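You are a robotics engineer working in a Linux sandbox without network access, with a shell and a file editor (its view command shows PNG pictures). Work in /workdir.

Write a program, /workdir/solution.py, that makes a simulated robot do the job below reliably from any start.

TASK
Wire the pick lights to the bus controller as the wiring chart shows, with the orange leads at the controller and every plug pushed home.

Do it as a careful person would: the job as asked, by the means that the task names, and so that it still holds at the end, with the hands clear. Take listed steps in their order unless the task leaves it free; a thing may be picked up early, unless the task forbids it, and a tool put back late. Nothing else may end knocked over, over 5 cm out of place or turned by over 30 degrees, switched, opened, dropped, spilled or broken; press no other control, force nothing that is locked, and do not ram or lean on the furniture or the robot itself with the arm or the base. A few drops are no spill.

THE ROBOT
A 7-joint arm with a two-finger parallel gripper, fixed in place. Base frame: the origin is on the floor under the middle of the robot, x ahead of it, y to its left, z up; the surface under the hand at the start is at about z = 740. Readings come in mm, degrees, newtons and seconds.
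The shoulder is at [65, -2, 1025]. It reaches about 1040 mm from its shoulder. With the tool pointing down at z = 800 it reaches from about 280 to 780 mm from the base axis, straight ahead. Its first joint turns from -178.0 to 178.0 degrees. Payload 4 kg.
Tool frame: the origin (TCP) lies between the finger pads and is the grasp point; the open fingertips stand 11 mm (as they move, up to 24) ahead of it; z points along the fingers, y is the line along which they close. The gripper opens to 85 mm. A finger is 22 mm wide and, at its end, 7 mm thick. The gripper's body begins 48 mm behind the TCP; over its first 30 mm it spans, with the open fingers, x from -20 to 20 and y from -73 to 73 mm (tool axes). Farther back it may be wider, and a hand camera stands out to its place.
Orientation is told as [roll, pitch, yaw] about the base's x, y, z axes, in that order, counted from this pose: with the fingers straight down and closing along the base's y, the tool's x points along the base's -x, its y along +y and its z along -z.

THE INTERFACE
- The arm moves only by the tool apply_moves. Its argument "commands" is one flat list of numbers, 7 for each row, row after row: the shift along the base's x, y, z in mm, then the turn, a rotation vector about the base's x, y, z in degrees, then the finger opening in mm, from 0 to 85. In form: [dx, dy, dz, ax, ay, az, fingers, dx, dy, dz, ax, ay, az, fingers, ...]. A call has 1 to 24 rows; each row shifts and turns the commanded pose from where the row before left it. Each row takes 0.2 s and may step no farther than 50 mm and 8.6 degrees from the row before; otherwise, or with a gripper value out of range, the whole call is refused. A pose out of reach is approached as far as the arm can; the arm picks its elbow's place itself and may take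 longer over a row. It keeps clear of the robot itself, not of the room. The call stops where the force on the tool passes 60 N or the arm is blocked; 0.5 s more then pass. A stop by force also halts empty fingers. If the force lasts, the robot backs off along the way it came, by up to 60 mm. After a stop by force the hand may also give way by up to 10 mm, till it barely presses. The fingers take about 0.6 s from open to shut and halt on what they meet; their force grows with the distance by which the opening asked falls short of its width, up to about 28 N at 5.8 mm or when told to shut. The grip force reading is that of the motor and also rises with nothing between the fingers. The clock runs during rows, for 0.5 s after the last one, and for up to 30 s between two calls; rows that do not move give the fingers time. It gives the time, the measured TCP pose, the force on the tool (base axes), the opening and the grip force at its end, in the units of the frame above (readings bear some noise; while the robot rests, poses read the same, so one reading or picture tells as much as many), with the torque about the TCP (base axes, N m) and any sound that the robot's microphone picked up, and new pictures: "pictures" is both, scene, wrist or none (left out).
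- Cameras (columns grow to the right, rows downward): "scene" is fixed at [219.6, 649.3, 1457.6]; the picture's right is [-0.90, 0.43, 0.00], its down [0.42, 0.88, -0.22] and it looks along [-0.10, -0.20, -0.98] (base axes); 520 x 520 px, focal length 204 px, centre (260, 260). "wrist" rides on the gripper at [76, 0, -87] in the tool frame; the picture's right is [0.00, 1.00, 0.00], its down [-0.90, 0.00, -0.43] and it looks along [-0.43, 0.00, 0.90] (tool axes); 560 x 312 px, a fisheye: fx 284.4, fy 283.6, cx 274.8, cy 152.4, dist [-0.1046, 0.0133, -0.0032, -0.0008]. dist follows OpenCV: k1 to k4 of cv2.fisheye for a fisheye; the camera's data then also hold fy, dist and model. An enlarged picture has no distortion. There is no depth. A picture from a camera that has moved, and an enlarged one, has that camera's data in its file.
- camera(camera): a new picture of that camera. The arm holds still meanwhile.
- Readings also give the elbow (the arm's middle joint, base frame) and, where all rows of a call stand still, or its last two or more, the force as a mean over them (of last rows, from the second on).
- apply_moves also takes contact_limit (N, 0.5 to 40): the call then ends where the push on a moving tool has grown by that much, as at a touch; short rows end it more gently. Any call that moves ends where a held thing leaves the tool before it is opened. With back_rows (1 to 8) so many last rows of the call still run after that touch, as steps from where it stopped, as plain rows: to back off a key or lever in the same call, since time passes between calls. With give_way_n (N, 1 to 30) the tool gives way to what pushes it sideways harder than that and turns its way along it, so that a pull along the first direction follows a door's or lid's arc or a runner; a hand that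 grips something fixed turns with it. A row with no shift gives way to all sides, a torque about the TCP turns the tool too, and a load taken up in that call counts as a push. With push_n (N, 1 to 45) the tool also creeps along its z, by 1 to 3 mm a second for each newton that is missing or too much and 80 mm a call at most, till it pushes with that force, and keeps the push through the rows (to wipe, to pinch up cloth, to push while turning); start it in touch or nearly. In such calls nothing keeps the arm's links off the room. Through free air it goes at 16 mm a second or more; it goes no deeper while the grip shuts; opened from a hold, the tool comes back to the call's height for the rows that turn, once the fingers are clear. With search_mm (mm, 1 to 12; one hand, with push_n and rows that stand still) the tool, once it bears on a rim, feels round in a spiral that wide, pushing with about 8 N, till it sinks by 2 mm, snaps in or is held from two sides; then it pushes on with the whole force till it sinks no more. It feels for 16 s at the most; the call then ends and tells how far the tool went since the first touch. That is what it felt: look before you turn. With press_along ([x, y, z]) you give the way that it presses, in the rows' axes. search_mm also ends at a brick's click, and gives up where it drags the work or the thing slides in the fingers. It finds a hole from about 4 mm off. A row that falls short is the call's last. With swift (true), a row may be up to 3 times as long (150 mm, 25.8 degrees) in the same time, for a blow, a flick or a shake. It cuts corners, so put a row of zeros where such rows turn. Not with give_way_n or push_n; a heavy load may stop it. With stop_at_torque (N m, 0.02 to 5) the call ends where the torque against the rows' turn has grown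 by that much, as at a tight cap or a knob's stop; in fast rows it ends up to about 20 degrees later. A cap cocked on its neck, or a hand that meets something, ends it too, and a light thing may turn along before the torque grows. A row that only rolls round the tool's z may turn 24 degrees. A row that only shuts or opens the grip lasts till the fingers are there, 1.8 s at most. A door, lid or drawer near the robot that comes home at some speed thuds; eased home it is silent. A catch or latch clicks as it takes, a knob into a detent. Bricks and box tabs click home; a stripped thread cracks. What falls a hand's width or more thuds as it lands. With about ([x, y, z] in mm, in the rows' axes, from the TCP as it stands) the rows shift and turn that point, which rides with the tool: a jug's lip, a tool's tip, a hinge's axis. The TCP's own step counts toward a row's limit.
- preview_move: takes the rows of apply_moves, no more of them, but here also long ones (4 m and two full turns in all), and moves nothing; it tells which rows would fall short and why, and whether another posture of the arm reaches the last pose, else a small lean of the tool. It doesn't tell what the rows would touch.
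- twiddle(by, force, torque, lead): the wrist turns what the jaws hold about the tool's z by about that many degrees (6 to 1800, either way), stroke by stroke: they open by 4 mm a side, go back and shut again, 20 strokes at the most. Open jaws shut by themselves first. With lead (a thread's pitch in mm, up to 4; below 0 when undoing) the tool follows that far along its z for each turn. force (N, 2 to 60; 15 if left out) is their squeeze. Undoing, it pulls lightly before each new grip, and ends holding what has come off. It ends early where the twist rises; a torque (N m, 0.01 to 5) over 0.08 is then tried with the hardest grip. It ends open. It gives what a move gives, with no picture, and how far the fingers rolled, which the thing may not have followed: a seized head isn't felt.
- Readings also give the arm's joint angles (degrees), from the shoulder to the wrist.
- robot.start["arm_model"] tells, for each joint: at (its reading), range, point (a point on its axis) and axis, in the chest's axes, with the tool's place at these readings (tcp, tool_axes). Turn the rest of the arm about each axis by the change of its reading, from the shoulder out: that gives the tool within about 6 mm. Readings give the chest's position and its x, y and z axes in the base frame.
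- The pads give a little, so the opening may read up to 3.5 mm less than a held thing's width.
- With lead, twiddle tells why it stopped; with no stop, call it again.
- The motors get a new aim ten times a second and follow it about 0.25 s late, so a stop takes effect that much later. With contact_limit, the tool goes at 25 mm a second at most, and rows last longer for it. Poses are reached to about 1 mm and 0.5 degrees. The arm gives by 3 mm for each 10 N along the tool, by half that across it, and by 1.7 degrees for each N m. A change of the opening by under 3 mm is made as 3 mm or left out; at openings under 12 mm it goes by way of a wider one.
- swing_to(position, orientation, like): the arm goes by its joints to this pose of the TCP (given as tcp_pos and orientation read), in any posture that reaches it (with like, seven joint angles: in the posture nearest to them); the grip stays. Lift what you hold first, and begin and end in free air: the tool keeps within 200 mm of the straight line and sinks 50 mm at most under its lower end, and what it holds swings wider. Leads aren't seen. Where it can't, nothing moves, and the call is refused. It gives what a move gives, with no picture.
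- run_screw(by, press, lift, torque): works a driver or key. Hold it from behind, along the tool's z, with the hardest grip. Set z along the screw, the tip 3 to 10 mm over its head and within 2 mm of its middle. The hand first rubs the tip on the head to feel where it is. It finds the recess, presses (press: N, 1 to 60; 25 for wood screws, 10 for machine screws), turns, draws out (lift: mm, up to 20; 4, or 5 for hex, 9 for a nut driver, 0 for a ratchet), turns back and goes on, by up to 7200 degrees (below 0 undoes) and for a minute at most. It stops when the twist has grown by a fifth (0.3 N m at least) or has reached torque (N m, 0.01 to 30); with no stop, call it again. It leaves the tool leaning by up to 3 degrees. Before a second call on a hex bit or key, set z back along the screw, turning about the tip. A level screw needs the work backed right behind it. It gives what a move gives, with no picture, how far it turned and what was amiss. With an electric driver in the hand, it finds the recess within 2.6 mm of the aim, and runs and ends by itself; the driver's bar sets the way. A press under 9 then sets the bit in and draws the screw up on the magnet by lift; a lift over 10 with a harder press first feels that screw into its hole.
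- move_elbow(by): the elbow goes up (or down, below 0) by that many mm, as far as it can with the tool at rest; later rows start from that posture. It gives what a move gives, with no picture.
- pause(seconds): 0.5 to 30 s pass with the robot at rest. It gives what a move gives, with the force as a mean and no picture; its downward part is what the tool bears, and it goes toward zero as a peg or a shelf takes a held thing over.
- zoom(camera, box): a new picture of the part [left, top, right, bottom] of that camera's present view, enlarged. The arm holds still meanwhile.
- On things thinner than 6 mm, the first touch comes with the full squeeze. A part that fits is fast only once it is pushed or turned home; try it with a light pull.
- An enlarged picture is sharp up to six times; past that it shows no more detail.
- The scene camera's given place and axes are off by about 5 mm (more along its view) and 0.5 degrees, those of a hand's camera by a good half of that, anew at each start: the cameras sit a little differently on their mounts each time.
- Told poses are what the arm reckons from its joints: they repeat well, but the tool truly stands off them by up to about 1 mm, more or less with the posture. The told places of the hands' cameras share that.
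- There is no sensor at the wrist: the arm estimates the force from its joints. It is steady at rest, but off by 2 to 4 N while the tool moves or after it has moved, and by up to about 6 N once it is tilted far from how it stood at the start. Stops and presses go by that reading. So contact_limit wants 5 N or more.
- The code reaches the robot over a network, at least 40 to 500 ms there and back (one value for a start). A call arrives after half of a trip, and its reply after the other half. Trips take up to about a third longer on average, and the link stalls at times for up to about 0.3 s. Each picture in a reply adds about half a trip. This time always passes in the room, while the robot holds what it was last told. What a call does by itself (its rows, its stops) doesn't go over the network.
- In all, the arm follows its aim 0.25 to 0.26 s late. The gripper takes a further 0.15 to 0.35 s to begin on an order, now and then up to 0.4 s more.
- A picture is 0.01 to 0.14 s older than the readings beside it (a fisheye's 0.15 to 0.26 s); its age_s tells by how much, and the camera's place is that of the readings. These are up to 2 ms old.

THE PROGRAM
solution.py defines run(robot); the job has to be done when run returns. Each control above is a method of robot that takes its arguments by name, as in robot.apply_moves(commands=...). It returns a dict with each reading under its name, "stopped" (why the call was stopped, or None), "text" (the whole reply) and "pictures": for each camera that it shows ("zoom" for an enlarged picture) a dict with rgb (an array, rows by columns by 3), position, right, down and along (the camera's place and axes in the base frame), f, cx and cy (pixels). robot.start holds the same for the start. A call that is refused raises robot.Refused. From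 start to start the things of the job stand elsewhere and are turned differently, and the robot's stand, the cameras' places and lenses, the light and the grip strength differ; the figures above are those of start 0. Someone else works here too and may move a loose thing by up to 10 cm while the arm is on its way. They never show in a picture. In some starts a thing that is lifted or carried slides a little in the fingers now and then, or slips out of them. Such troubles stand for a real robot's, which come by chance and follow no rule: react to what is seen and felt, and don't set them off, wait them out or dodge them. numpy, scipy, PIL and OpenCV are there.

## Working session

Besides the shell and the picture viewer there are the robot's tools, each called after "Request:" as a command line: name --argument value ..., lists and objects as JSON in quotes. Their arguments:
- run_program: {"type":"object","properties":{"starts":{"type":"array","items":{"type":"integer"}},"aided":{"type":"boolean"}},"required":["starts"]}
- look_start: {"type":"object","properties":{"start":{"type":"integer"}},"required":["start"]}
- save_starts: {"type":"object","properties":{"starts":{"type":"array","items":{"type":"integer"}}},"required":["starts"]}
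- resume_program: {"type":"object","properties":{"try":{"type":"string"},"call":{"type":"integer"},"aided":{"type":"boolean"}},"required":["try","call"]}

Start 0 reads:
time: 0.0
tcp_pos: [212.0, 407.9, 1031.5]
orientation: [0.0, 0.0, 0.1]
force: [0.0, 0.0, 0.0]
torque: [0.0, 0.0, 0.0]
gripper_width: 85.1
finger_force: 0.0
joint angles: [67.5, 18.4, -2.6, 86.9, 0.9, 74.7, 109.9]
elbow: [116.0, 119.8, 1423.9]
chest position: [-0.2, 0.0, 1024.8]
chest axes: [[1.0, 0.0004, 0.0], [-0.0004, 1.0, 0.0], [0.0, 0.0, 1.0]]
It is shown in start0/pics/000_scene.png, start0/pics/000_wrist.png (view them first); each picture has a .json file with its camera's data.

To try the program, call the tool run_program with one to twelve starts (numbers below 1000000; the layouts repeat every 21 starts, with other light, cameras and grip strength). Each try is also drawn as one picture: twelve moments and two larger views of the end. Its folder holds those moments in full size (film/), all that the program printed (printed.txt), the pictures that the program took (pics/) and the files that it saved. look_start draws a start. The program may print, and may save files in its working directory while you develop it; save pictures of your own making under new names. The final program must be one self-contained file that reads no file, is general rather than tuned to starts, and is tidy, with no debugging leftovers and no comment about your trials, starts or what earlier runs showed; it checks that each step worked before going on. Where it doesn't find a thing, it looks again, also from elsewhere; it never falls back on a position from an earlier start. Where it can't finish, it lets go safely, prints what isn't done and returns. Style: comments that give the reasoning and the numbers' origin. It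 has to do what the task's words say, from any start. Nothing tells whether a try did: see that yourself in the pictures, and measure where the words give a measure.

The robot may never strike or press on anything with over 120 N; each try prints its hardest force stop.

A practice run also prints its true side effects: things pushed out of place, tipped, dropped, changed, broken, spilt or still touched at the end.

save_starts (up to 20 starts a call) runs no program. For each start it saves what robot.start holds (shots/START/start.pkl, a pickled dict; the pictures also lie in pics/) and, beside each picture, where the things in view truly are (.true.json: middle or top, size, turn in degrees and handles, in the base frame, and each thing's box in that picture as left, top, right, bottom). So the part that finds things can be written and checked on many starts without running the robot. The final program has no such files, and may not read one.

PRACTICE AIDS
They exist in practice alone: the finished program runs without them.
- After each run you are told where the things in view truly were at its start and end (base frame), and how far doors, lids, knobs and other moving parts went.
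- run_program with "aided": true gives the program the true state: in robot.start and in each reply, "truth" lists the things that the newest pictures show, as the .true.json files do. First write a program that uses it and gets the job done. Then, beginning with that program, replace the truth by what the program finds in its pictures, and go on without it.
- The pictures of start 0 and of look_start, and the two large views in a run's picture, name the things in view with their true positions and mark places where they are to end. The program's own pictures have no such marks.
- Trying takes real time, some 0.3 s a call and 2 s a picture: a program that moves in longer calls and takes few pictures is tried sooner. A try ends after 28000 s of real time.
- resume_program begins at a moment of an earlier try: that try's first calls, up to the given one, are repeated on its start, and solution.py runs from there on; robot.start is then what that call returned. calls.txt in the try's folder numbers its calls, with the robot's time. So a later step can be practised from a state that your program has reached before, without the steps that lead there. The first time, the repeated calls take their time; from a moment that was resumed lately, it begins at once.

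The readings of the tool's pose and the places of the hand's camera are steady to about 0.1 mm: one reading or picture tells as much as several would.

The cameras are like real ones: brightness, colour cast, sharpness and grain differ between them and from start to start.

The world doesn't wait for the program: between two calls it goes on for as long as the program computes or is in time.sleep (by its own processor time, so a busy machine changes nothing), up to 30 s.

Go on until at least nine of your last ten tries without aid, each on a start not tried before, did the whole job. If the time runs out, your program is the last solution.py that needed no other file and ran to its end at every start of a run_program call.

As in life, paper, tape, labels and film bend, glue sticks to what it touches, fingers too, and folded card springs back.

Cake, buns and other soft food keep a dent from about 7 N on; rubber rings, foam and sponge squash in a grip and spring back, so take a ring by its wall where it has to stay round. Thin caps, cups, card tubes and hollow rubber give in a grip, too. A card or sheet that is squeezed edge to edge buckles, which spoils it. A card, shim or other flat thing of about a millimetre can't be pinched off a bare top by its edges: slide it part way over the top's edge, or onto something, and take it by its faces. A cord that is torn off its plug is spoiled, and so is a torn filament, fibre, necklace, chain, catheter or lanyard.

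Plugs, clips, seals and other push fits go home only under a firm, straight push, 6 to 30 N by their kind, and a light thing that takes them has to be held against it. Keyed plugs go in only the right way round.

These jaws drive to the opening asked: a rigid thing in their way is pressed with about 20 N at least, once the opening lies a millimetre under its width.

```bash
cd /workdir; ls -laR . | head -50; cat start0/pics/*.json; nproc; free -g; python3 -c "import cv2, numpy, scipy; print(cv2.__version__, numpy.__version__, scipy.__version__)"; pip list 2>/dev/null
```

```text
.:
total 16
drwxr-xr-x  4 agent agent 4096 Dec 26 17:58 .
drwxr-xr-x 22 root  root  4096 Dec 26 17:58 ..
drwxr-xr-x  2 agent agent 4096 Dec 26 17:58 pics
drwxr-xr-x  3 agent agent 4096 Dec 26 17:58 start0

./pics:
total 8
drwxr-xr-x 2 agent agent 4096 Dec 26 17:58 .
drwxr-xr-x 4 agent agent 4096 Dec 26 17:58 ..

./start0:
total 12
drwxr-xr-x 3 agent agent 4096 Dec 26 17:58 .
drwxr-xr-x 4 agent agent 4096 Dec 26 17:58 ..
drwxr-xr-x 2 agent agent 4096 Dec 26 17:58 pics

./start0/pics:
total 748
drwxr-xr-x 2 agent agent   4096 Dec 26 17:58 .
drwxr-xr-x 3 agent agent   4096 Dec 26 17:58 ..
-rw-r--r-- 1 agent agent    194 Jan  1  1970 000_scene.json
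-rw-r--r-- 1 agent agent 463250 Jan  1  1970 000_scene.png
-rw-r--r-- 1 agent agent    269 Jan  1  1970 000_wrist.json
-rw-r--r-- 1 agent agent 280564 Jan  1  1970 000_wrist.png
{"position": [219.6, 649.3, 1457.6], "right": [-0.9036, 0.4284, 0.0], "down": [0.4178, 0.881, -0.222], "along": [-0.0951, -0.2006, -0.9751], "f": 204.3, "cx": 260.0, "cy": 260.0, "age_s": 0.024}{"position": [135.8, 408.0, 1118.7], "right": [-0.0007, 1.0, 0.0008], "down": [0.903, 0.0002, 0.4296], "along": [0.4296, 0.0011, -0.903], "f": 284.4, "cx": 274.8, "cy": 152.4, "fy": 283.6, "dist": [-0.1046, 0.0133, -0.0032, -0.0008], "model": "fisheye", "age_s": 0.193}2
               total        used        free      shared  buff/cache   available
Mem:               3           0           3           0           0           3
Swap:              0           0           0
4.12.0 2.3.5 1.16.1
```

View /workdir/start0/pics/000_scene.png

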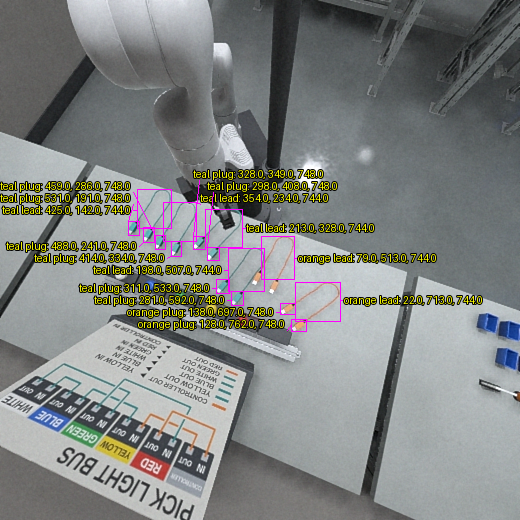

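View /workdir/start0/pics/000_wrist.png

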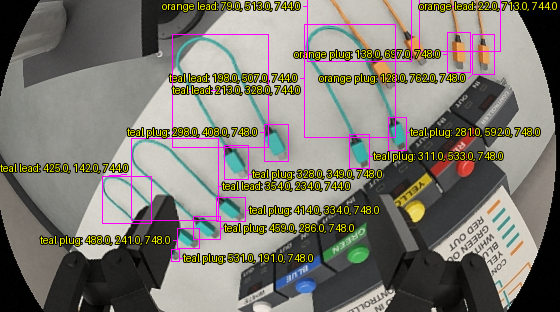

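Request:
save_starts --starts '[0,1,2,3,4,5,6,7,8,9,10,11,12,13,14,15,16,17,18,19]'

```text
shots/0: start.pkl, pics/000_scene.true.json, pics/000_wrist.true.json
shots/1: start.pkl, pics/000_scene.true.json, pics/000_wrist.true.json
shots/2: start.pkl, pics/000_scene.true.json, pics/000_wrist.true.json
shots/3: start.pkl, pics/000_scene.true.json, pics/000_wrist.true.json
shots/4: start.pkl, pics/000_scene.true.json, pics/000_wrist.true.json
shots/5: start.pkl, pics/000_scene.true.json, pics/000_wrist.true.json
shots/6: start.pkl, pics/000_scene.true.json, pics/000_wrist.true.json
shots/7: start.pkl, pics/000_scene.true.json, pics/000_wrist.true.json
shots/8: start.pkl, pics/000_scene.true.json, pics/000_wrist.true.json
shots/9: start.pkl, pics/000_scene.true.json, pics/000_wrist.true.json
shots/10: start.pkl, pics/000_scene.true.json, pics/000_wrist.true.json
shots/11: start.pkl, pics/000_scene.true.json, pics/000_wrist.true.json
shots/12: start.pkl, pics/000_scene.true.json, pics/000_wrist.true.json
shots/13: start.pkl, pics/000_scene.true.json, pics/000_wrist.true.json
shots/14: start.pkl, pics/000_scene.true.json, pics/000_wrist.true.json
shots/15: start.pkl, pics/000_scene.true.json, pics/000_wrist.true.json
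shots/16: start.pkl, pics/000_scene.true.json, pics/000_wrist.true.json
shots/17: start.pkl, pics/000_scene.true.json, pics/000_wrist.true.json
shots/18: start.pkl, pics/000_scene.true.json, pics/000_wrist.true.json
shots/19: start.pkl, pics/000_scene.true.json, pics/000_wrist.true.json
```

Request:
look_start --start 1

```text
time: 0.0
tcp_pos: [107.1, 360.6, 1086.5]
orientation: [0.0, 0.0, 0.0]
force: [0.0, 0.0, 0.0]
torque: [0.0, 0.0, 0.0]
gripper_width: 85.1
finger_force: 0.1
joint angles: [81.8, 7.2, -0.5, 91.2, 0.0, 81.5, 97.6]
elbow: [73.0, 51.1, 1442.0]
chest position: [-0.1, -0.1, 1024.8]
chest axes: [[1.0, 0.0004, 0.0], [-0.0004, 1.0, 0.0], [0.0, 0.0, 1.0]]
pictures: runs/002_start1/pics/000_scene.png, runs/002_start1/pics/000_wrist.png
```

```bash
cd /workdir; ls shots/0 shots/0/pics; python3 -c "
import json
for n in ['scene','wrist']:
    d=json.load(open(f'shots/0/pics/000_{n}.true.json'))
    print(n); 
    for x in (d if isinstance(d,list) else d.items()): print(x)
import pickle
s=pickle.load(open('shots/0/start.pkl','rb'))
for k,v in s.items():
    if k!='pictures': print(k,v)
"
```

```text
shots/0:
pics
start.pkl

shots/0/pics:
000_scene.json
000_scene.png
000_scene.true.json
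000_wrist.json
000_wrist.png
000_wrist.true.json
scene
('time_s', 0.0)
('things', [{'name': 'orange lead', 'centre': [22.0, 713.0, 744.0], 'corners': [[102.0, 758.0, 748.0], [-48.0, 726.0, 742.0], [-35.0, 680.0, 742.0], [111.0, 693.0, 748.0]], 'top_z': 749.0, 'box': [295, 282, 340, 321]}, {'name': 'orange plug', 'centre': [128.0, 762.0, 748.0], 'size': [19.0, 16.0, 57.0], 'yaw': -82.0, 'tilt': 90, 'foot_top_z': [740.0, 756.0], 'box': [291, 319, 306, 331]}, {'name': 'orange plug', 'centre': [138.0, 697.0, 748.0], 'size': [19.0, 16.0, 57.0], 'yaw': -82.0, 'tilt': 90, 'foot_top_z': [740.0, 756.0], 'box': [280, 303, 295, 314]}, {'name': 'teal lead', 'centre': [198.0, 507.0, 744.0], 'corners': [[257.0, 580.0, 748.0], [135.0, 493.0, 742.0], [155.0, 451.0, 742.0], [287.0, 521.0, 748.0]], 'top_z': 748.0, 'box': [228, 248, 264, 291]}, {'name': 'teal plug', 'centre': [281.0, 592.0, 748.0], 'size': [19.0, 16.0, 57.0], 'yaw': -63.0, 'tilt': 90, 'foot_top_z': [740.0, 756.0], 'box': [231, 291, 243, 305]}, {'name': 'teal plug', 'centre': [311.0, 533.0, 748.0], 'size': [19.0, 16.0, 57.0], 'yaw': -63.0, 'tilt': 90, 'foot_top_z': [740.0, 756.0], 'box': [216, 279, 229, 293]}, {'name': 'teal lead', 'centre': [425.0, 142.0, 744.0], 'corners': [[468.0, 223.0, 748.0], [365.0, 115.0, 742.0], [395.0, 79.0, 742.0], [511.0, 174.0, 748.0]], 'top_z': 749.0, 'box': [137, 189, 171, 228]}, {'name': 'teal plug', 'centre': [488.0, 241.0, 748.0], 'size': [19.0, 16.0, 57.0], 'yaw': -49.0, 'tilt': 90, 'foot_top_z': [740.0, 756.0], 'box': [143, 227, 154, 242]}, {'name': 'teal plug', 'centre': [531.0, 191.0, 748.0], 'size': [19.0, 16.0, 57.0], 'yaw': -49.0, 'tilt': 90, 'foot_top_z': [740.0, 756.0], 'box': [128, 221, 139, 235]}, {'name': 'teal lead', 'centre': [354.0, 234.0, 744.0], 'corners': [[395.0, 316.0,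 748.0], [295.0, 205.0, 742.0], [326.0, 171.0, 742.0], [439.0, 268.0, 748.0]], 'top_z': 749.0, 'box': [163, 202, 196, 241]}, {'name': 'teal plug', 'centre': [414.0, 334.0, 748.0], 'size': [19.0, 16.0, 57.0], 'yaw': -47.0, 'tilt': 90, 'foot_top_z': [740.0, 756.0], 'box': [171, 241, 181, 256]}, {'name': 'teal plug', 'centre': [459.0, 286.0, 748.0], 'size': [19.0, 16.0, 57.0], 'yaw': -47.0, 'tilt': 90, 'foot_top_z': [740.0, 756.0], 'box': [155, 235, 165, 249]}, {'name': 'teal lead', 'centre': [213.0, 328.0, 744.0], 'corners': [[274.0, 396.0, 748.0], [148.0, 317.0, 742.0], [168.0, 275.0, 742.0], [304.0, 337.0, 748.0]], 'top_z': 749.0, 'box': [205, 209, 242, 247]}, {'name': 'teal plug', 'centre': [298.0, 408.0, 748.0], 'size': [19.0, 16.0, 57.0], 'yaw': -63.0, 'tilt': 90, 'foot_top_z': [740.0, 756.0], 'box': [207, 247, 219, 260]}, {'name': 'teal plug', 'centre': [328.0, 349.0, 748.0], 'size': [19.0, 16.0, 57.0], 'yaw': -63.0, 'tilt': 90, 'foot_top_z': [740.0, 756.0], 'box': [193, 236, 205, 249]}, {'name': 'orange lead', 'centre': [79.0, 513.0, 744.0], 'corners': [[127.0, 592.0, 748.0], [12.0, 489.0, 742.0], [47.0, 455.0, 742.0], [167.0, 540.0, 748.0]], 'top_z': 749.0, 'box': [261, 236, 294, 279]}])
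wrist
('time_s', 0.0)
('things', [{'name': 'orange lead', 'centre': [22.0, 713.0, 744.0], 'corners': [[102.0, 758.0, 748.0], [-48.0, 726.0, 742.0], [-35.0, 680.0, 742.0], [111.0, 693.0, 748.0]], 'top_z': 749.0, 'box': [419, -63, 500, 51]}, {'name': 'orange plug', 'centre': [128.0, 762.0, 748.0], 'size': [19.0, 16.0, 57.0], 'yaw': -82.0, 'tilt': 90, 'foot_top_z': [740.0, 756.0], 'box': [472, 34, 494, 74]}, {'name': 'orange plug', 'centre': [138.0, 697.0, 748.0], 'size': [19.0, 16.0, 57.0], 'yaw': -82.0, 'tilt': 90, 'foot_top_z': [740.0, 756.0], 'box': [447, 32, 470, 72]}, {'name': 'teal lead', 'centre': [198.0, 507.0, 744.0], 'corners': [[257.0, 580.0, 748.0], [135.0, 493.0, 742.0], [155.0, 451.0, 742.0], [287.0, 521.0, 748.0]], 'top_z': 748.0, 'box': [304, 24, 395, 137]}, {'name': 'teal plug', 'centre': [281.0, 592.0, 748.0], 'size': [19.0, 16.0, 57.0], 'yaw': -63.0, 'tilt': 90, 'foot_top_z': [740.0, 756.0], 'box': [388, 117, 406, 150]}, {'name': 'teal plug', 'centre': [311.0, 533.0, 748.0], 'size': [19.0, 16.0, 57.0], 'yaw': -63.0, 'tilt': 90, 'foot_top_z': [740.0, 756.0], 'box': [349, 134, 369, 168]}, {'name': 'teal lead', 'centre': [425.0, 142.0, 744.0], 'corners': [[468.0, 223.0, 748.0], [365.0, 115.0, 742.0], [395.0, 79.0, 742.0], [511.0, 174.0, 748.0]], 'top_z': 749.0, 'box': [102, 176, 151, 223]}, {'name': 'teal plug', 'centre': [488.0, 241.0, 748.0], 'size': [19.0, 16.0, 57.0], 'yaw': -49.0, 'tilt': 90, 'foot_top_z': [740.0, 756.0], 'box': [177, 228, 199, 248]}, {'name': 'teal plug', 'centre': [531.0, 191.0, 748.0], 'size': [19.0, 16.0, 57.0], 'yaw': -49.0, 'tilt': 90, 'foot_top_z': [740.0, 756.0], 'box': [171, 249, 179, 261]}, {'name': 'teal lead', 'centre': [354.0, 234.0, 744.0], 'corners': [[395.0, 316.0, 748.0], [295.0, 205.0, 742.0], [326.0, 171.0, 742.0], [439.0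, 268.0, 748.0]], 'top_z': 749.0, 'box': [131, 138, 218, 220]}, {'name': 'teal plug', 'centre': [414.0, 334.0, 748.0], 'size': [19.0, 16.0, 57.0], 'yaw': -47.0, 'tilt': 90, 'foot_top_z': [740.0, 756.0], 'box': [216, 197, 245, 221]}, {'name': 'teal plug', 'centre': [459.0, 286.0, 748.0], 'size': [19.0, 16.0, 57.0], 'yaw': -47.0, 'tilt': 90, 'foot_top_z': [740.0, 756.0], 'box': [193, 216, 220, 239]}, {'name': 'teal lead', 'centre': [213.0, 328.0, 744.0], 'corners': [[274.0, 396.0, 748.0], [148.0, 317.0, 742.0], [168.0, 275.0, 742.0], [304.0, 337.0, 748.0]], 'top_z': 749.0, 'box': [172, 34, 268, 147]}, {'name': 'teal plug', 'centre': [298.0, 408.0, 748.0], 'size': [19.0, 16.0, 57.0], 'yaw': -63.0, 'tilt': 90, 'foot_top_z': [740.0, 756.0], 'box': [264, 124, 288, 161]}, {'name': 'teal plug', 'centre': [328.0, 349.0, 748.0], 'size': [19.0, 16.0, 57.0], 'yaw': -63.0, 'tilt': 90, 'foot_top_z': [740.0, 756.0], 'box': [224, 145, 248, 179]}, {'name': 'orange lead', 'centre': [79.0, 513.0, 744.0], 'corners': [[127.0, 592.0, 748.0], [12.0, 489.0, 742.0], [47.0, 455.0, 742.0], [167.0, 540.0, 748.0]], 'top_z': 749.0, 'box': [307, -53, 411, 61]}])
stopped None
text time: 0.0
tcp_pos: [212.0, 407.9, 1031.5]
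orientation: [0.0, 0.0, 0.1]
force: [0.0, 0.0, 0.0]
torque: [0.0, 0.0, 0.0]
gripper_width: 85.1
finger_force: 0.0
joint angles: [67.5, 18.4, -2.6, 86.9, 0.9, 74.7, 109.9]
elbow: [116.0, 119.8, 1423.9]
chest position: [-0.2, 0.0, 1024.8]
chest axes: [[1.0, 0.0004, 0.0], [-0.0004, 1.0, 0.0], [0.0, 0.0, 1.0]]
time 0.0
tcp_pos [212.0, 407.9, 1031.5]
orientation [0.0, 0.0, 0.1]
force [0.0, 0.0, 0.0]
torque [0.0, 0.0, 0.0]
gripper_width 85.1
finger_force 0.0
joint angles [67.5, 18.4, -2.6, 86.9, 0.9, 74.7, 109.9]
elbow [116.0, 119.8, 1423.9]
chest position [-0.2, 0.0, 1024.8]
chest axes [[1.0, 0.0004, 0.0], [-0.0004, 1.0, 0.0], [0.0, 0.0, 1.0]]
arm_model {'at': [67.48, 18.4, -2.61, 86.95, 0.85, 74.68, 109.86], 'range': [[-175.0, 175.0], [-126.0, 126.0], [-175.0, 175.0], [2.0, 145.0], [-175.0, 175.0], [-117.0, 117.0], [-175.0, 175.0]], 'point': [[60.0, 0.0, -128.4], [65.0, -2.1, 0.0], [96.3, 56.8, 199.6], [115.7, 120.4, 399.3], [177.9, 311.7, 344.3], [212.3, 407.8, 316.3], [212.2, 407.9, 148.9]], 'axis': [[0.0, 0.0, 1.0], [-0.9238, 0.3829, 0.0], [-0.1209, -0.2916, -0.9489], [-0.9394, 0.3426, 0.0144], [-0.3269, -0.9073, 0.2644], [-0.9408, 0.3389, 0.0], [0.0001, 0.0002, 1.0]], 'slides': [False, False, False, False, False, False, False], 'tcp': [212.1, 407.9, 6.8], 'tool_axes': [[-1.0, -0.0008, 0.0001], [-0.0008, 1.0, -0.0002], [-0.0001, -0.0002, -1.0]]}
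```

View /workdir/runs/002_start1/pics/000_scene.png

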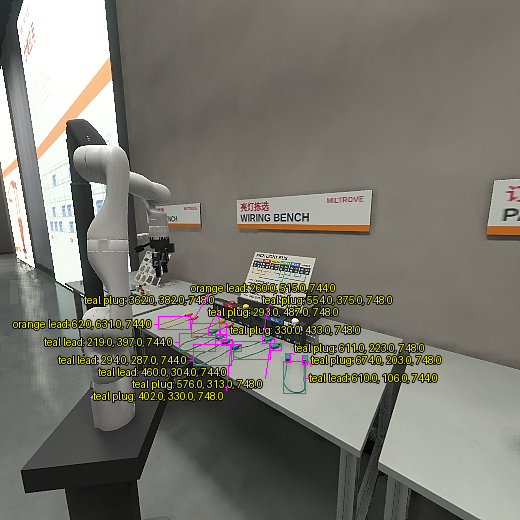

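View /workdir/runs/002_start1/pics/000_wrist.png

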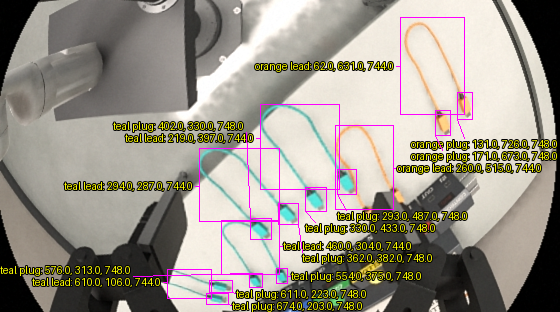

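```bash
cd /workdir; mkdir -p dev v; cat > dev/mont.py <<'E'
import pickle, numpy as np, cv2
S=[pickle.load(open(f'shots/{i}/start.pkl','rb')) for i in range(20)]
for cam,n in (('scene',3),('wrist',3)):
  for k in range(0,20,9 if cam=='scene' else 12):
    ims=[]
    for i in range(k,min(20,k+(9 if cam=='scene' else 12))):
        im=S[i]['pictures'][cam]['rgb'].copy()
        if cam=='scene': im=cv2.resize(im,(520,520))
        else: im=cv2.resize(im,(560,312))
        cv2.putText(im,str(i),(5,25),0,0.9,(255,0,0),2); ims.append(im)
    while len(ims)%n: ims.append(np.zeros_like(ims[0]))
    M=np.vstack([np.hstack(ims[j:j+n]) for j in range(0,len(ims),n)])
    cv2.imwrite(f'v/m_{cam}_{k}.png',M[...,::-1])
for i,s in enumerate(S):
    p=s['pictures']['scene']; w=s['pictures']['wrist']
    print(i,s['tcp_pos'],s['orientation'],s['chest position'],s['arm_model']['point'][1], p['rgb'].shape,p['position'],p['f'],w['rgb'].shape,w['f'],w.get('model'), np.round(np.array(w['position'])-s['tcp_pos'],1), w['along'])
E
python3 dev/mont.py
```

```text
0 [212.0, 407.9, 1031.5] [0.0, 0.0, 0.1] [-0.2, 0.0, 1024.8] [65.0, -2.1, 0.0] (520, 520, 3) [ 219.6  649.3 1457.6] 204.3 (312, 560, 3) 284.4 fisheye [-76.2   0.1  87.2] [ 0.4296  0.0011 -0.903 ]
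1 [107.1, 360.6, 1086.5] [0.0, 0.0, 0.0] [-0.1, -0.1, 1024.8] [65.3, -0.8, 0.0] (520, 520, 3) [ 400.4 -646.5 1300.4] 236.4 (312, 560, 3) 284.4 fisheye [-75.8   0.1  87.4] [ 0.4308  0.002  -0.9025]
2 [93.8, 445.5, 1089.8] [0.1, 0.0, 0.0] [-0.0, -0.0, 1024.7] [65.4, -0.2, 0.0] (520, 520, 3) [ 400.6 -646.7 1299.9] 250.8 (312, 560, 3) 284.4 fisheye [-76.6  -0.2  87.3] [ 0.431   0.0018 -0.9023]
3 [12.5, 459.6, 1050.5] [0.0, 0.0, 0.0] [-0.0, -0.1, 1025.0] [65.4, 0.5, 0.0] (520, 520, 3) [ 219.5  648.5 1457.8] 227.8 (312, 560, 3) 284.4 fisheye [-76.2   0.2  87.2] [ 4.303e-01 -3.000e-04 -9.027e-01]
4 [103.9, 361.8, 1087.6] [0.0, 0.0, 0.0] [0.0, -0.1, 1024.8] [65.3, -0.7, 0.0] (520, 520, 3) [ 220.4 -646.6 1300.1] 239.9 (312, 560, 3) 284.4 fisheye [-76.1   0.   87.2] [ 0.4312 -0.0014 -0.9022]
5 [311.8, 338.2, 1089.0] [0.0, 0.0, 0.0] [-0.1, 0.1, 1024.9] [64.3, -3.3, 0.0] (520, 520, 3) [ 400.  -646.9 1459.2] 204.6 (312, 560, 3) 284.4 fisheye [-76.5   0.1  87.4] [ 4.308e-01  1.000e-04 -9.025e-01]
6 [251.1, 385.1, 1026.4] [0.0, 0.0, 0.0] [0.1, -0.0, 1024.8] [64.8, -2.4, 0.0] (520, 520, 3) [ 221.4 -646.9 1300.1] 250.7 (312, 560, 3) 284.4 fisheye [-75.9  -0.2  87.2] [ 4.300e-01  4.000e-04 -9.029e-01]
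7 [242.9, 390.8, 1041.9] [0.0, 0.0, 0.0] [-0.1, 0.1, 1024.9] [64.9, -2.3, 0.0] (520, 520, 3) [ 400.7 -496.9 1299.4] 217.7 (312, 560, 3) 284.4 fisheye [-76.5  -0.2  87.3] [ 4.315e-01  5.000e-04 -9.021e-01]
8 [418.1, 191.4, 1081.4] [0.1, 0.0, 0.0] [0.2, 0.1, 1024.7] [60.3, -5.4, 0.0] (520, 520, 3) [ 221.1 -496.9 1299.9] 209.9 (312, 560, 3) 284.4 fisheye [-76.2  -0.4  87.6] [ 0.4305 -0.001  -0.9026]
9 [81.4, 412.7, 1061.4] [-0.1, 0.0, 0.0] [0.2, -0.0, 1024.8] [65.3, -0.5, 0.0] (520, 520, 3) [ 400.2 -647.  1459.1] 255.7 (312, 560, 3) 284.4 fisheye [-76.1  -0.1  87.2] [ 0.4308 -0.0014 -0.9024]
10 [315.1, 335.3, 1060.9] [0.0, 0.0, 0.0] [0.2, -0.1, 1024.7] [64.3, -3.3, 0.0] (520, 520, 3) [ 400.7 -647.3 1458.8] 218.9 (312, 560, 3) 284.4 fisheye [-76.3  -0.2  87.4] [ 4.316e-01  4.000e-04 -9.021e-01]
11 [491.3, -232.6, 1022.0] [0.0, 0.0, 0.0] [0.2, 0.1, 1024.9] [59.4, -5.3, 0.0] (520, 520, 3) [  51.1 -647.7 1458.6] 246.5 (312, 560, 3) 284.4 fisheye [-77.1   0.2  87. ] [ 4.296e-01  8.000e-04 -9.030e-01]
12 [249.8, 385.8, 1058.4] [-0.1, 0.0, 0.1] [0.1, 0.2, 1024.8] [64.8, -2.4, 0.0] (520, 520, 3) [ 400.4 -497.1 1459. ] 264.5 (312, 560, 3) 284.4 fisheye [-76.4  -0.2  87.3] [ 4.320e-01 -1.000e-04 -9.019e-01]
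13 [397.2, 131.7, 1097.9] [0.0, -0.1, -0.2] [-0.1, 0.1, 1024.8] [57.8, -4.9, 0.0] (520, 520, 3) [  52.1  648.2 1458.8] 264.5 (312, 560, 3) 284.4 fisheye [-76.3   0.3  87.2] [ 0.4306 -0.0027 -0.9025]
14 [-4.1, 376.0, 1092.1] [0.0, 0.0, 0.0] [-0.1, -0.1, 1024.8] [65.3, 0.8, 0.0] (520, 520, 3) [ 399.6 -646.7 1299.7] 230.2 (312, 560, 3) 284.4 fisheye [-76.    0.   87.4] [ 4.316e-01  5.000e-04 -9.020e-01]
15 [-3.2, 376.0, 1102.7] [0.1, 0.0, 0.1] [0.0, 0.0, 1024.9] [65.3, 0.8, 0.0] (520, 520, 3) [ 399.6 -497.  1299.1] 197.8 (312, 560, 3) 284.4 fisheye [-76.3  -0.3  87.1] [ 0.4315  0.002  -0.9022]
16 [287.4, 305.1, 1112.2] [0.0, 0.0, 0.1] [0.0, 0.0, 1024.7] [64.2, -3.4, 0.0] (520, 520, 3) [  51.1  648.6 1297.9] 174.3 (312, 560, 3) 284.4 fisheye [-76.3  -0.4  87.7] [ 4.302e-01  5.000e-04 -9.027e-01]
17 [457.9, 49.1, 1023.7] [0.1, -0.1, -0.1] [-0.1, -0.1, 1024.8] [63.9, 3.7, 0.0] (520, 520, 3) [ 221.4  648.  1298.5] 242.0 (312, 560, 3) 284.4 fisheye [-76.8  -0.2  87.3] [ 4.318e-01  2.000e-04 -9.020e-01]
18 [449.7, 95.9, 1102.5] [0.0, -0.1, 0.1] [-0.0, -0.0, 1024.8] [57.2, -4.6, 0.0] (520, 520, 3) [  51.9  649.  1298.2] 174.3 (312, 560, 3) 284.4 fisheye [-76.4  -0.1  87.3] [ 4.323e-01  8.000e-04 -9.018e-01]
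19 [39.3, 374.0, 1128.7] [0.1, 0.0, 0.1] [0.1, -0.0, 1024.8] [65.4, 0.2, 0.0] (520, 520, 3) [  50.1  648.9 1457.6] 219.0 (312, 560, 3) 284.4 fisheye [-76.4   0.   87.1] [ 4.309e-01  4.000e-04 -9.024e-01]
```

View /workdir/v/m_scene_0.png

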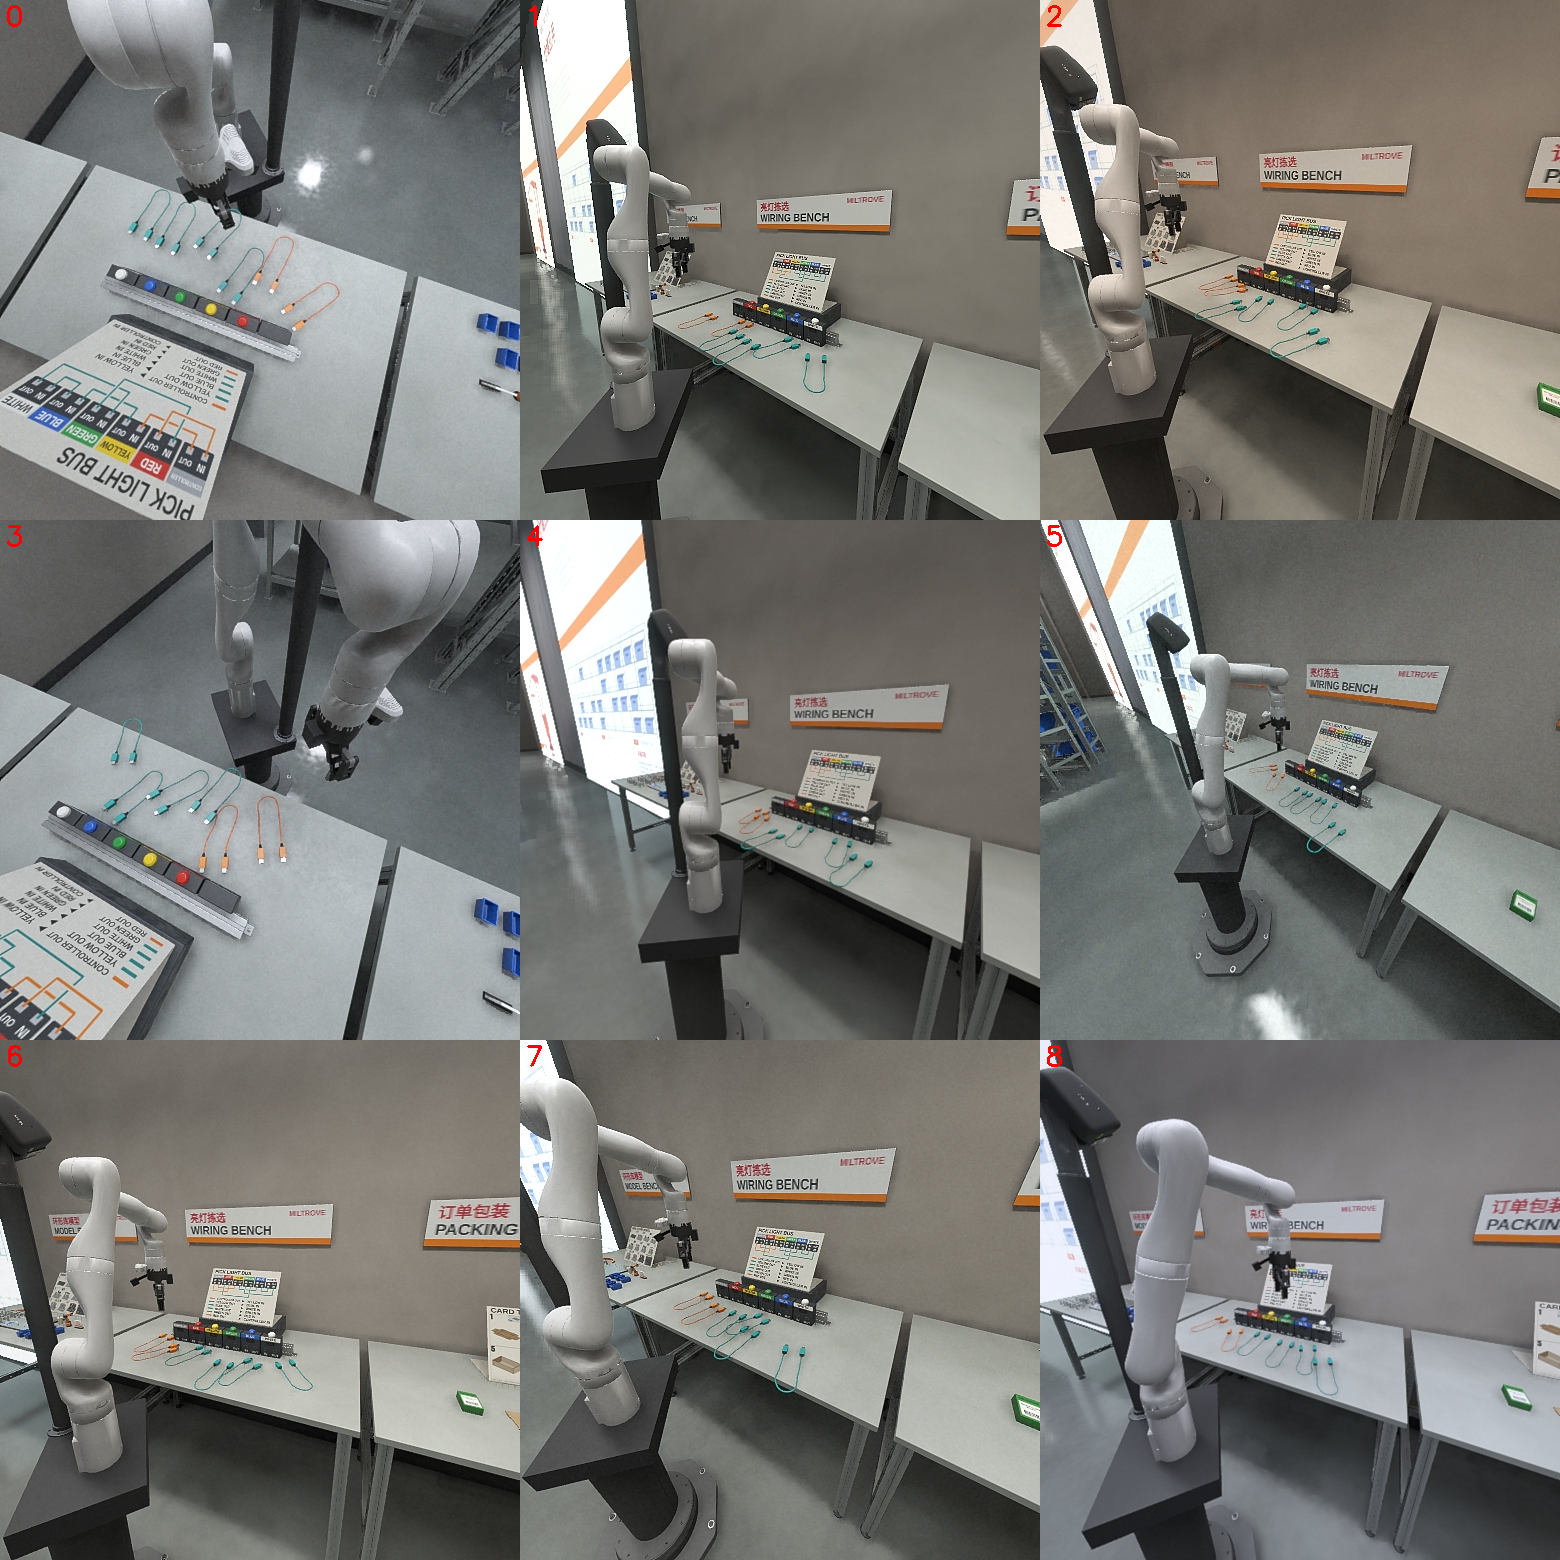

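View /workdir/v/m_wrist_0.png

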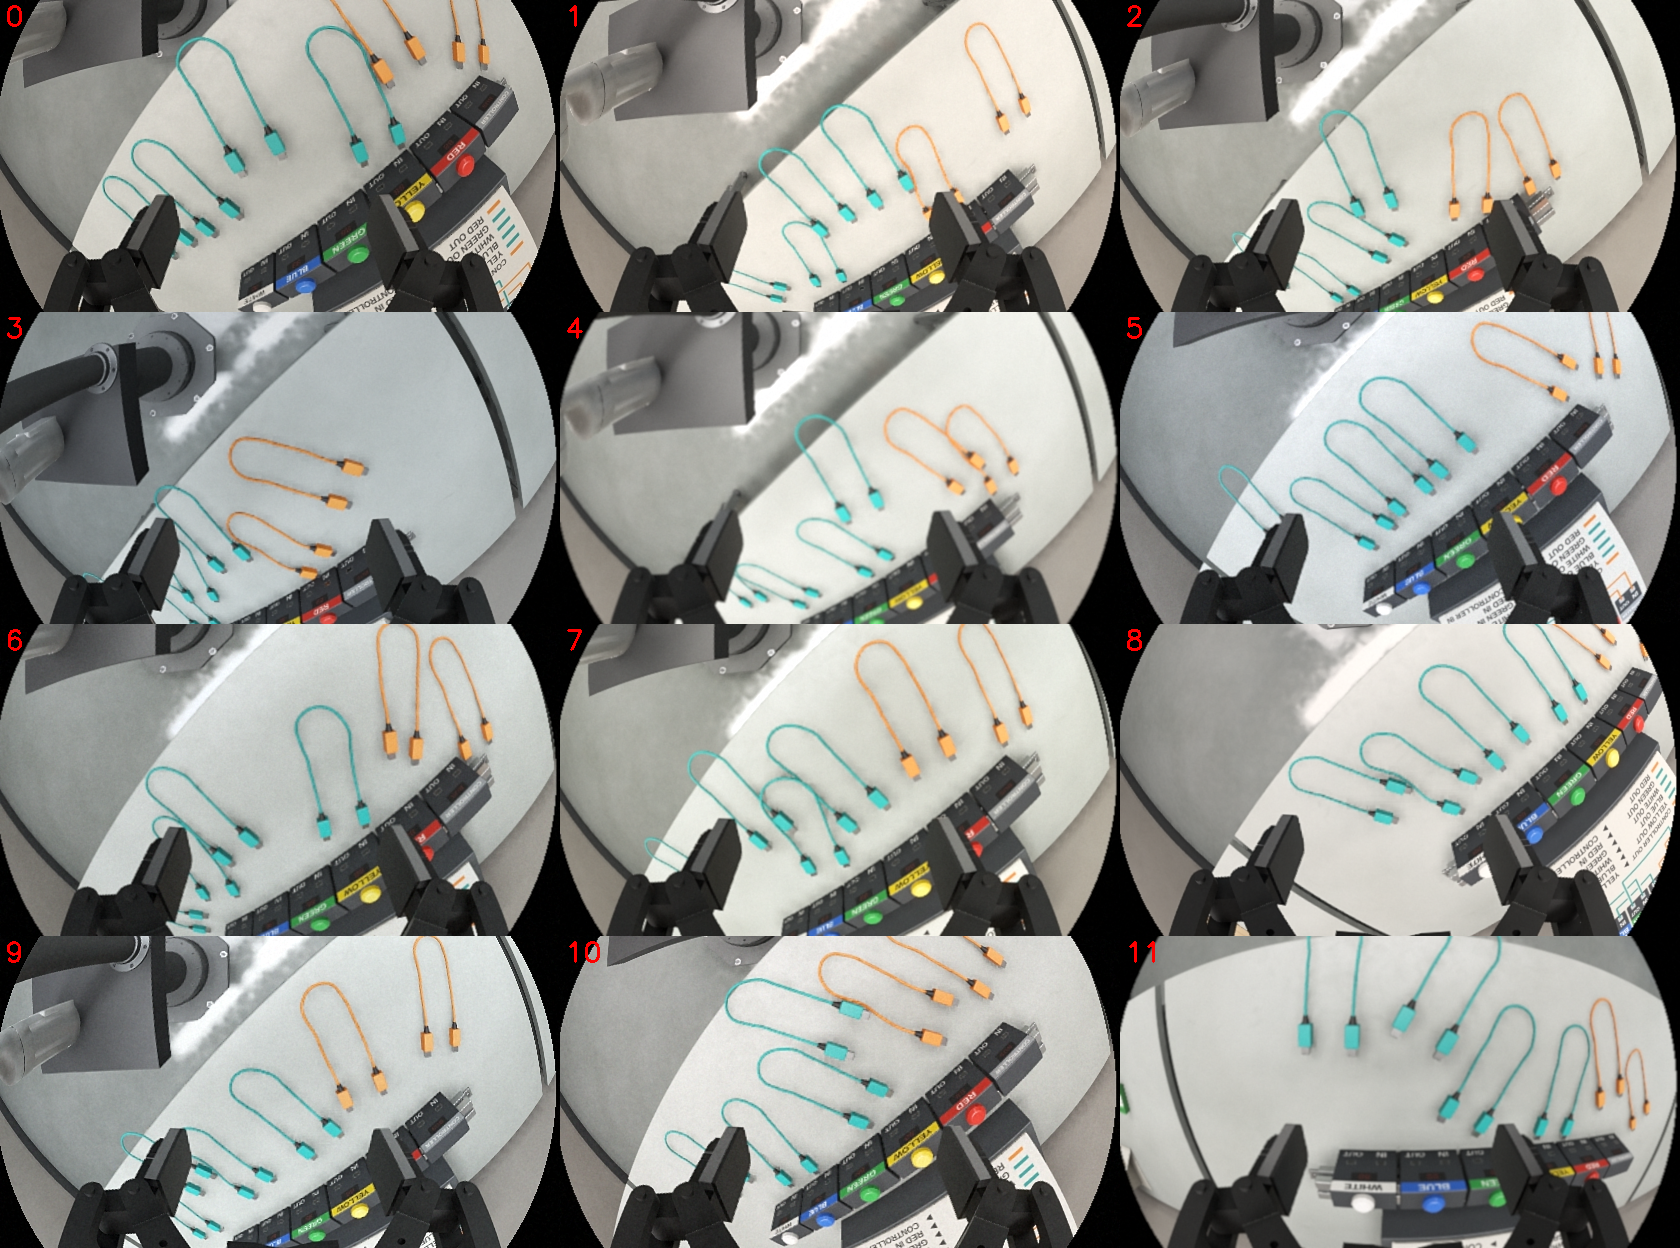

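View /workdir/v/m_wrist_12.png

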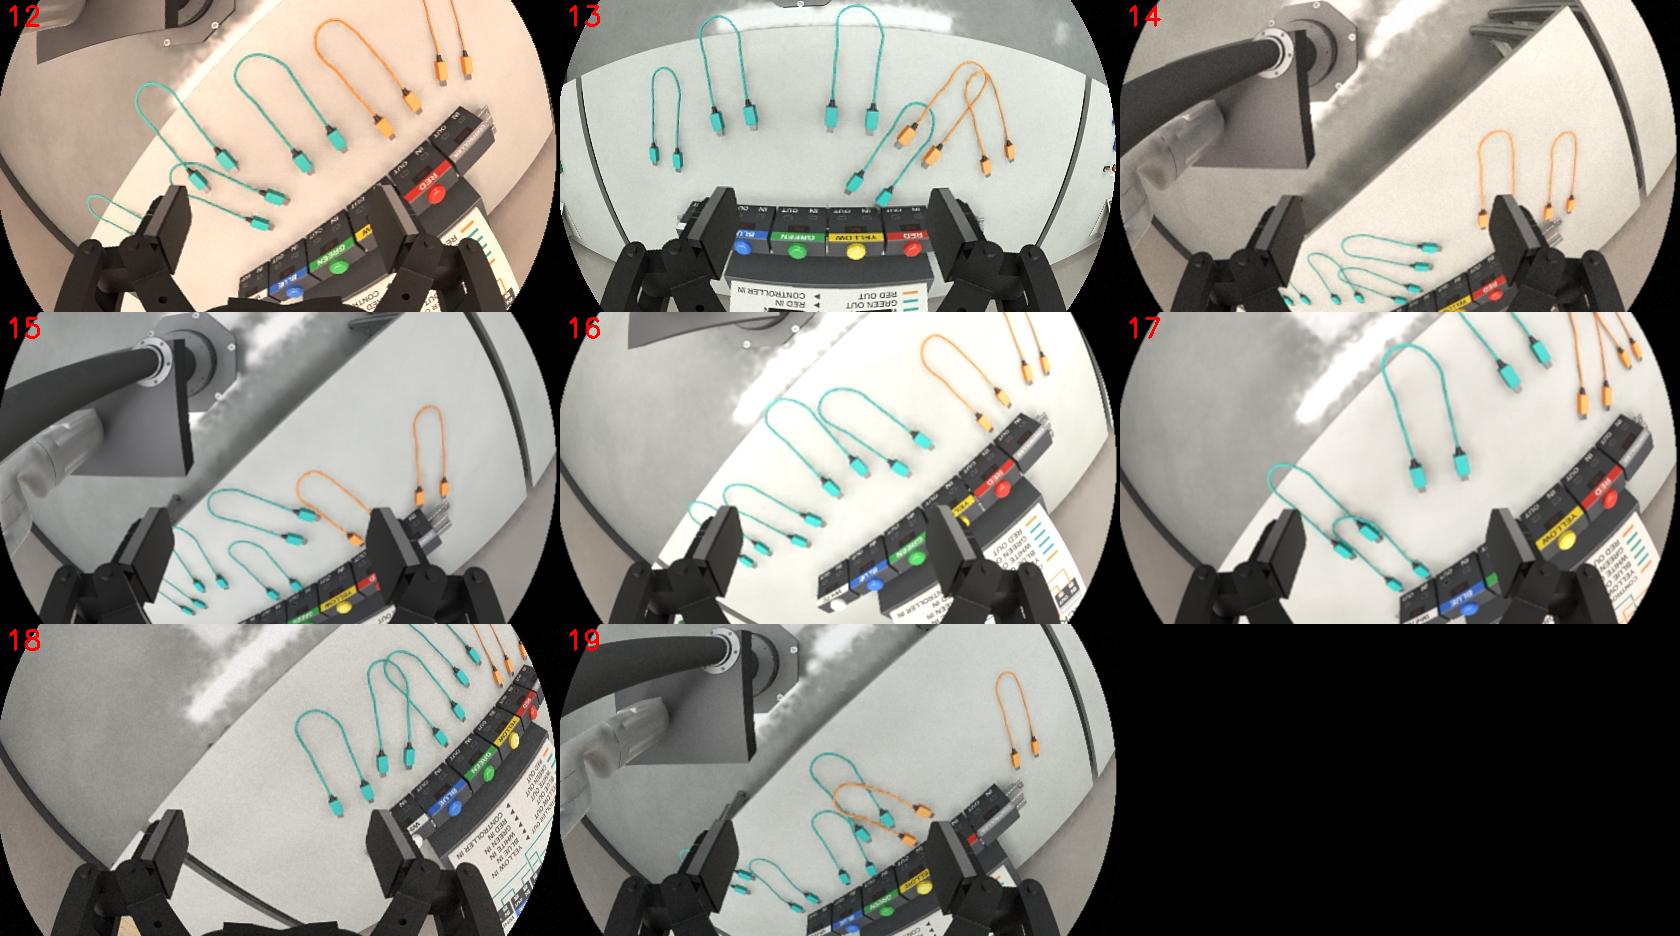

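```bash
cd /workdir; python3 -c "
import json,numpy as np
names=set()
for i in range(20):
    T={}
    for n in ['scene','wrist']:
        d=json.load(open(f'shots/{i}/pics/000_{n}.true.json'))
        for t in d['things']:
            names.add(t['name'])
            T[(t['name'],tuple(t['centre']))]=t
    print(i,[ (t['name'][0],int(t['centre'][0]),int(t['centre'][1]),int(t['yaw'])) for t in T.values() if 'plug' in t['name']])
print(names)
"
```

```text
0 [('o', 128, 762, -82), ('o', 138, 697, -82), ('t', 281, 592, -63), ('t', 311, 533, -63), ('t', 488, 241, -49), ('t', 531, 191, -49), ('t', 414, 334, -47), ('t', 459, 286, -47), ('t', 298, 408, -63), ('t', 328, 349, -63)]
1 [('o', 131, 726, -53), ('o', 171, 673, -53), ('t', 293, 487, -56), ('t', 330, 433, -56), ('t', 611, 223, -17), ('t', 674, 203, -17), ('t', 554, 375, -71), ('t', 576, 313, -71), ('t', 362, 382, -52), ('t', 402, 330, -52)]
2 [('o', 255, 765, -56), ('o', 292, 710, -56), ('t', 313, 436, -71), ('t', 335, 374, -71), ('t', 611, 143, -73), ('t', 630, 80, -73), ('t', 610, 339, -51), ('t', 651, 288, -51), ('t', 417, 448, -34), ('t', 471, 411, -34)]
3 [('o', 121, 582, -16), ('o', 184, 563, -16), ('t', 297, 400, -55), ('t', 335, 346, -55), ('t', 509, 86, -17), ('t', 572, 67, -17), ('t', 573, 306, -65), ('t', 601, 246, -65), ('t', 441, 323, -76), ('t', 457, 259, -76)]
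4 [('o', 232, 724, -48), ('o', 276, 675, -48), ('t', 299, 437, -62), ('t', 330, 379, -62), ('t', 605, 176, -51), ('t', 643, 124, -55), ('t', 572, 310, -32), ('t', 628, 275, -32), ('t', 439, 468, -35), ('t', 492, 430, -35)]
5 [('o', 210, 801, -79), ('o', 223, 736, -79), ('t', 395, 456, -41), ('t', 445, 412, -41), ('t', 570, 123, -51), ('t', 611, 72, -51), ('t', 555, 319, -35), ('t', 609, 281, -35), ('t', 474, 388, -45), ('t', 521, 341, -45)]
6 [('o', 256, 756, -55), ('o', 294, 702, -55), ('t', 412, 521, -70), ('t', 434, 459, -74), ('t', 689, 206, -5), ('t', 755, 200, -5), ('t', 582, 301, -73), ('t', 602, 238, -73), ('t', 454, 340, -48), ('t', 498, 291, -48)]
7 [('o', 233, 718, -56), ('o', 270, 663, -56), ('t', 386, 459, -46), ('t', 433, 411, -46), ('t', 573, 135, -27), ('t', 632, 106, -27), ('t', 431, 307, -49), ('t', 474, 257, -49), ('t', 506, 404, -68), ('t', 531, 343, -68)]
8 [('o', 182, 838, -63), ('o', 212, 779, -63), ('t', 371, 532, -46), ('t', 418, 485, -46), ('t', 563, 194, -20), ('t', 625, 172, -20), ('t', 544, 316, -21), ('t', 606, 292, -21), ('t', 463, 404, -40), ('t', 514, 362, -40)]
9 [('o', 93, 731, -77), ('o', 108, 666, -77), ('t', 272, 510, -42), ('t', 321, 466, -41), ('t', 572, 260, -46), ('t', 617, 213, -46), ('t', 378, 269, -31), ('t', 435, 235, -31), ('t', 382, 390, -36), ('t', 435, 351, -36)]
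10 [('o', 199, 583, -22), ('o', 261, 558, -22), ('t', 310, 354, -19), ('t', 373, 332, -19), ('t', 630, 141, -37), ('t', 683, 102, -37), ('t', 591, 283, -54), ('t', 630, 230, -54), ('t', 433, 396, -24), ('t', 493, 369, -24)]
11 [('o', 640, 383, -53), ('o', 680, 330, -53), ('t', 668, 84, -95), ('t', 663, 18, -95), ('t', 514, -292, -94), ('t', 509, -358, -94), ('t', 521, -166, -118), ('t', 490, -224, -118), ('t', 650, -96, -116), ('t', 621, -155, -116)]
12 [('o', 195, 723, -72), ('o', 215, 661, -72), ('t', 345, 481, -52), ('t', 386, 428, -52), ('t', 534, 140, -22), ('t', 596, 116, -22), ('t', 383, 305, -53), ('t', 422, 252, -53), ('t', 455, 383, -24), ('t', 515, 356, -24)]
13 [('o', 530, 492, -62), ('o', 563, 436, -62), ('t', 628, 226, -121), ('t', 594, 169, -121), ('t', 552, -183, -102), ('t', 539, -247, -102), ('t', 465, -8, -82), ('t', 474, -73, -82), ('t', 474, 193, -94), ('t', 469, 127, -94)]
14 [('o', 260, 785, -77), ('o', 274, 720, -77), ('t', 351, 450, -12), ('t', 416, 437, -12), ('t', 592, 119, -69), ('t', 616, 57, -69), ('t', 552, 281, -74), ('t', 570, 214, -75), ('t', 504, 423, -29), ('t', 561, 390, -28)]
15 [('o', 190, 741, -73), ('o', 209, 678, -73), ('t', 240, 440, -21), ('t', 301, 419, -20), ('t', 555, 173, -45), ('t', 601, 126, -45), ('t', 447, 253, -71), ('t', 469, 190, -71), ('t', 452, 429, -56), ('t', 489, 374, -56)]
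16 [('o', 191, 746, -61), ('o', 223, 688, -61), ('t', 380, 461, -34), ('t', 435, 424, -34), ('t', 635, 145, -45), ('t', 682, 99, -45), ('t', 549, 264, -29), ('t', 607, 232, -29), ('t', 431, 350, -48), ('t', 475, 300, -48)]
17 [('o', 310, 513, -43), ('o', 341, 467, -35), ('t', 377, 256, -49), ('t', 420, 206, -49), ('t', 678, 5, -48), ('t', 722, -44, -48), ('t', 775, 96, -50), ('t', 817, 45, -50), ('t', 554, 145, -73), ('t', 573, 82, -73)]
18 [('o', 200, 764, -55), ('o', 238, 710, -55), ('t', 318, 491, -33), ('t', 374, 456, -33), ('t', 620, 270, -61), ('t', 652, 213, -61), ('t', 546, 347, -80), ('t', 562, 292, -77), ('t', 445, 455, -39), ('t', 503, 416, -38)]
19 [('o', 110, 824, -60), ('o', 143, 767, -60), ('t', 280, 482, -55), ('t', 317, 435, -52), ('t', 458, 158, -23), ('t', 519, 132, -23), ('t', 532, 322, -43), ('t', 580, 277, -43), ('t', 422, 462, -67), ('t', 448, 401, -67)]
{'teal plug', 'orange lead', 'teal lead', 'orange plug'}
```

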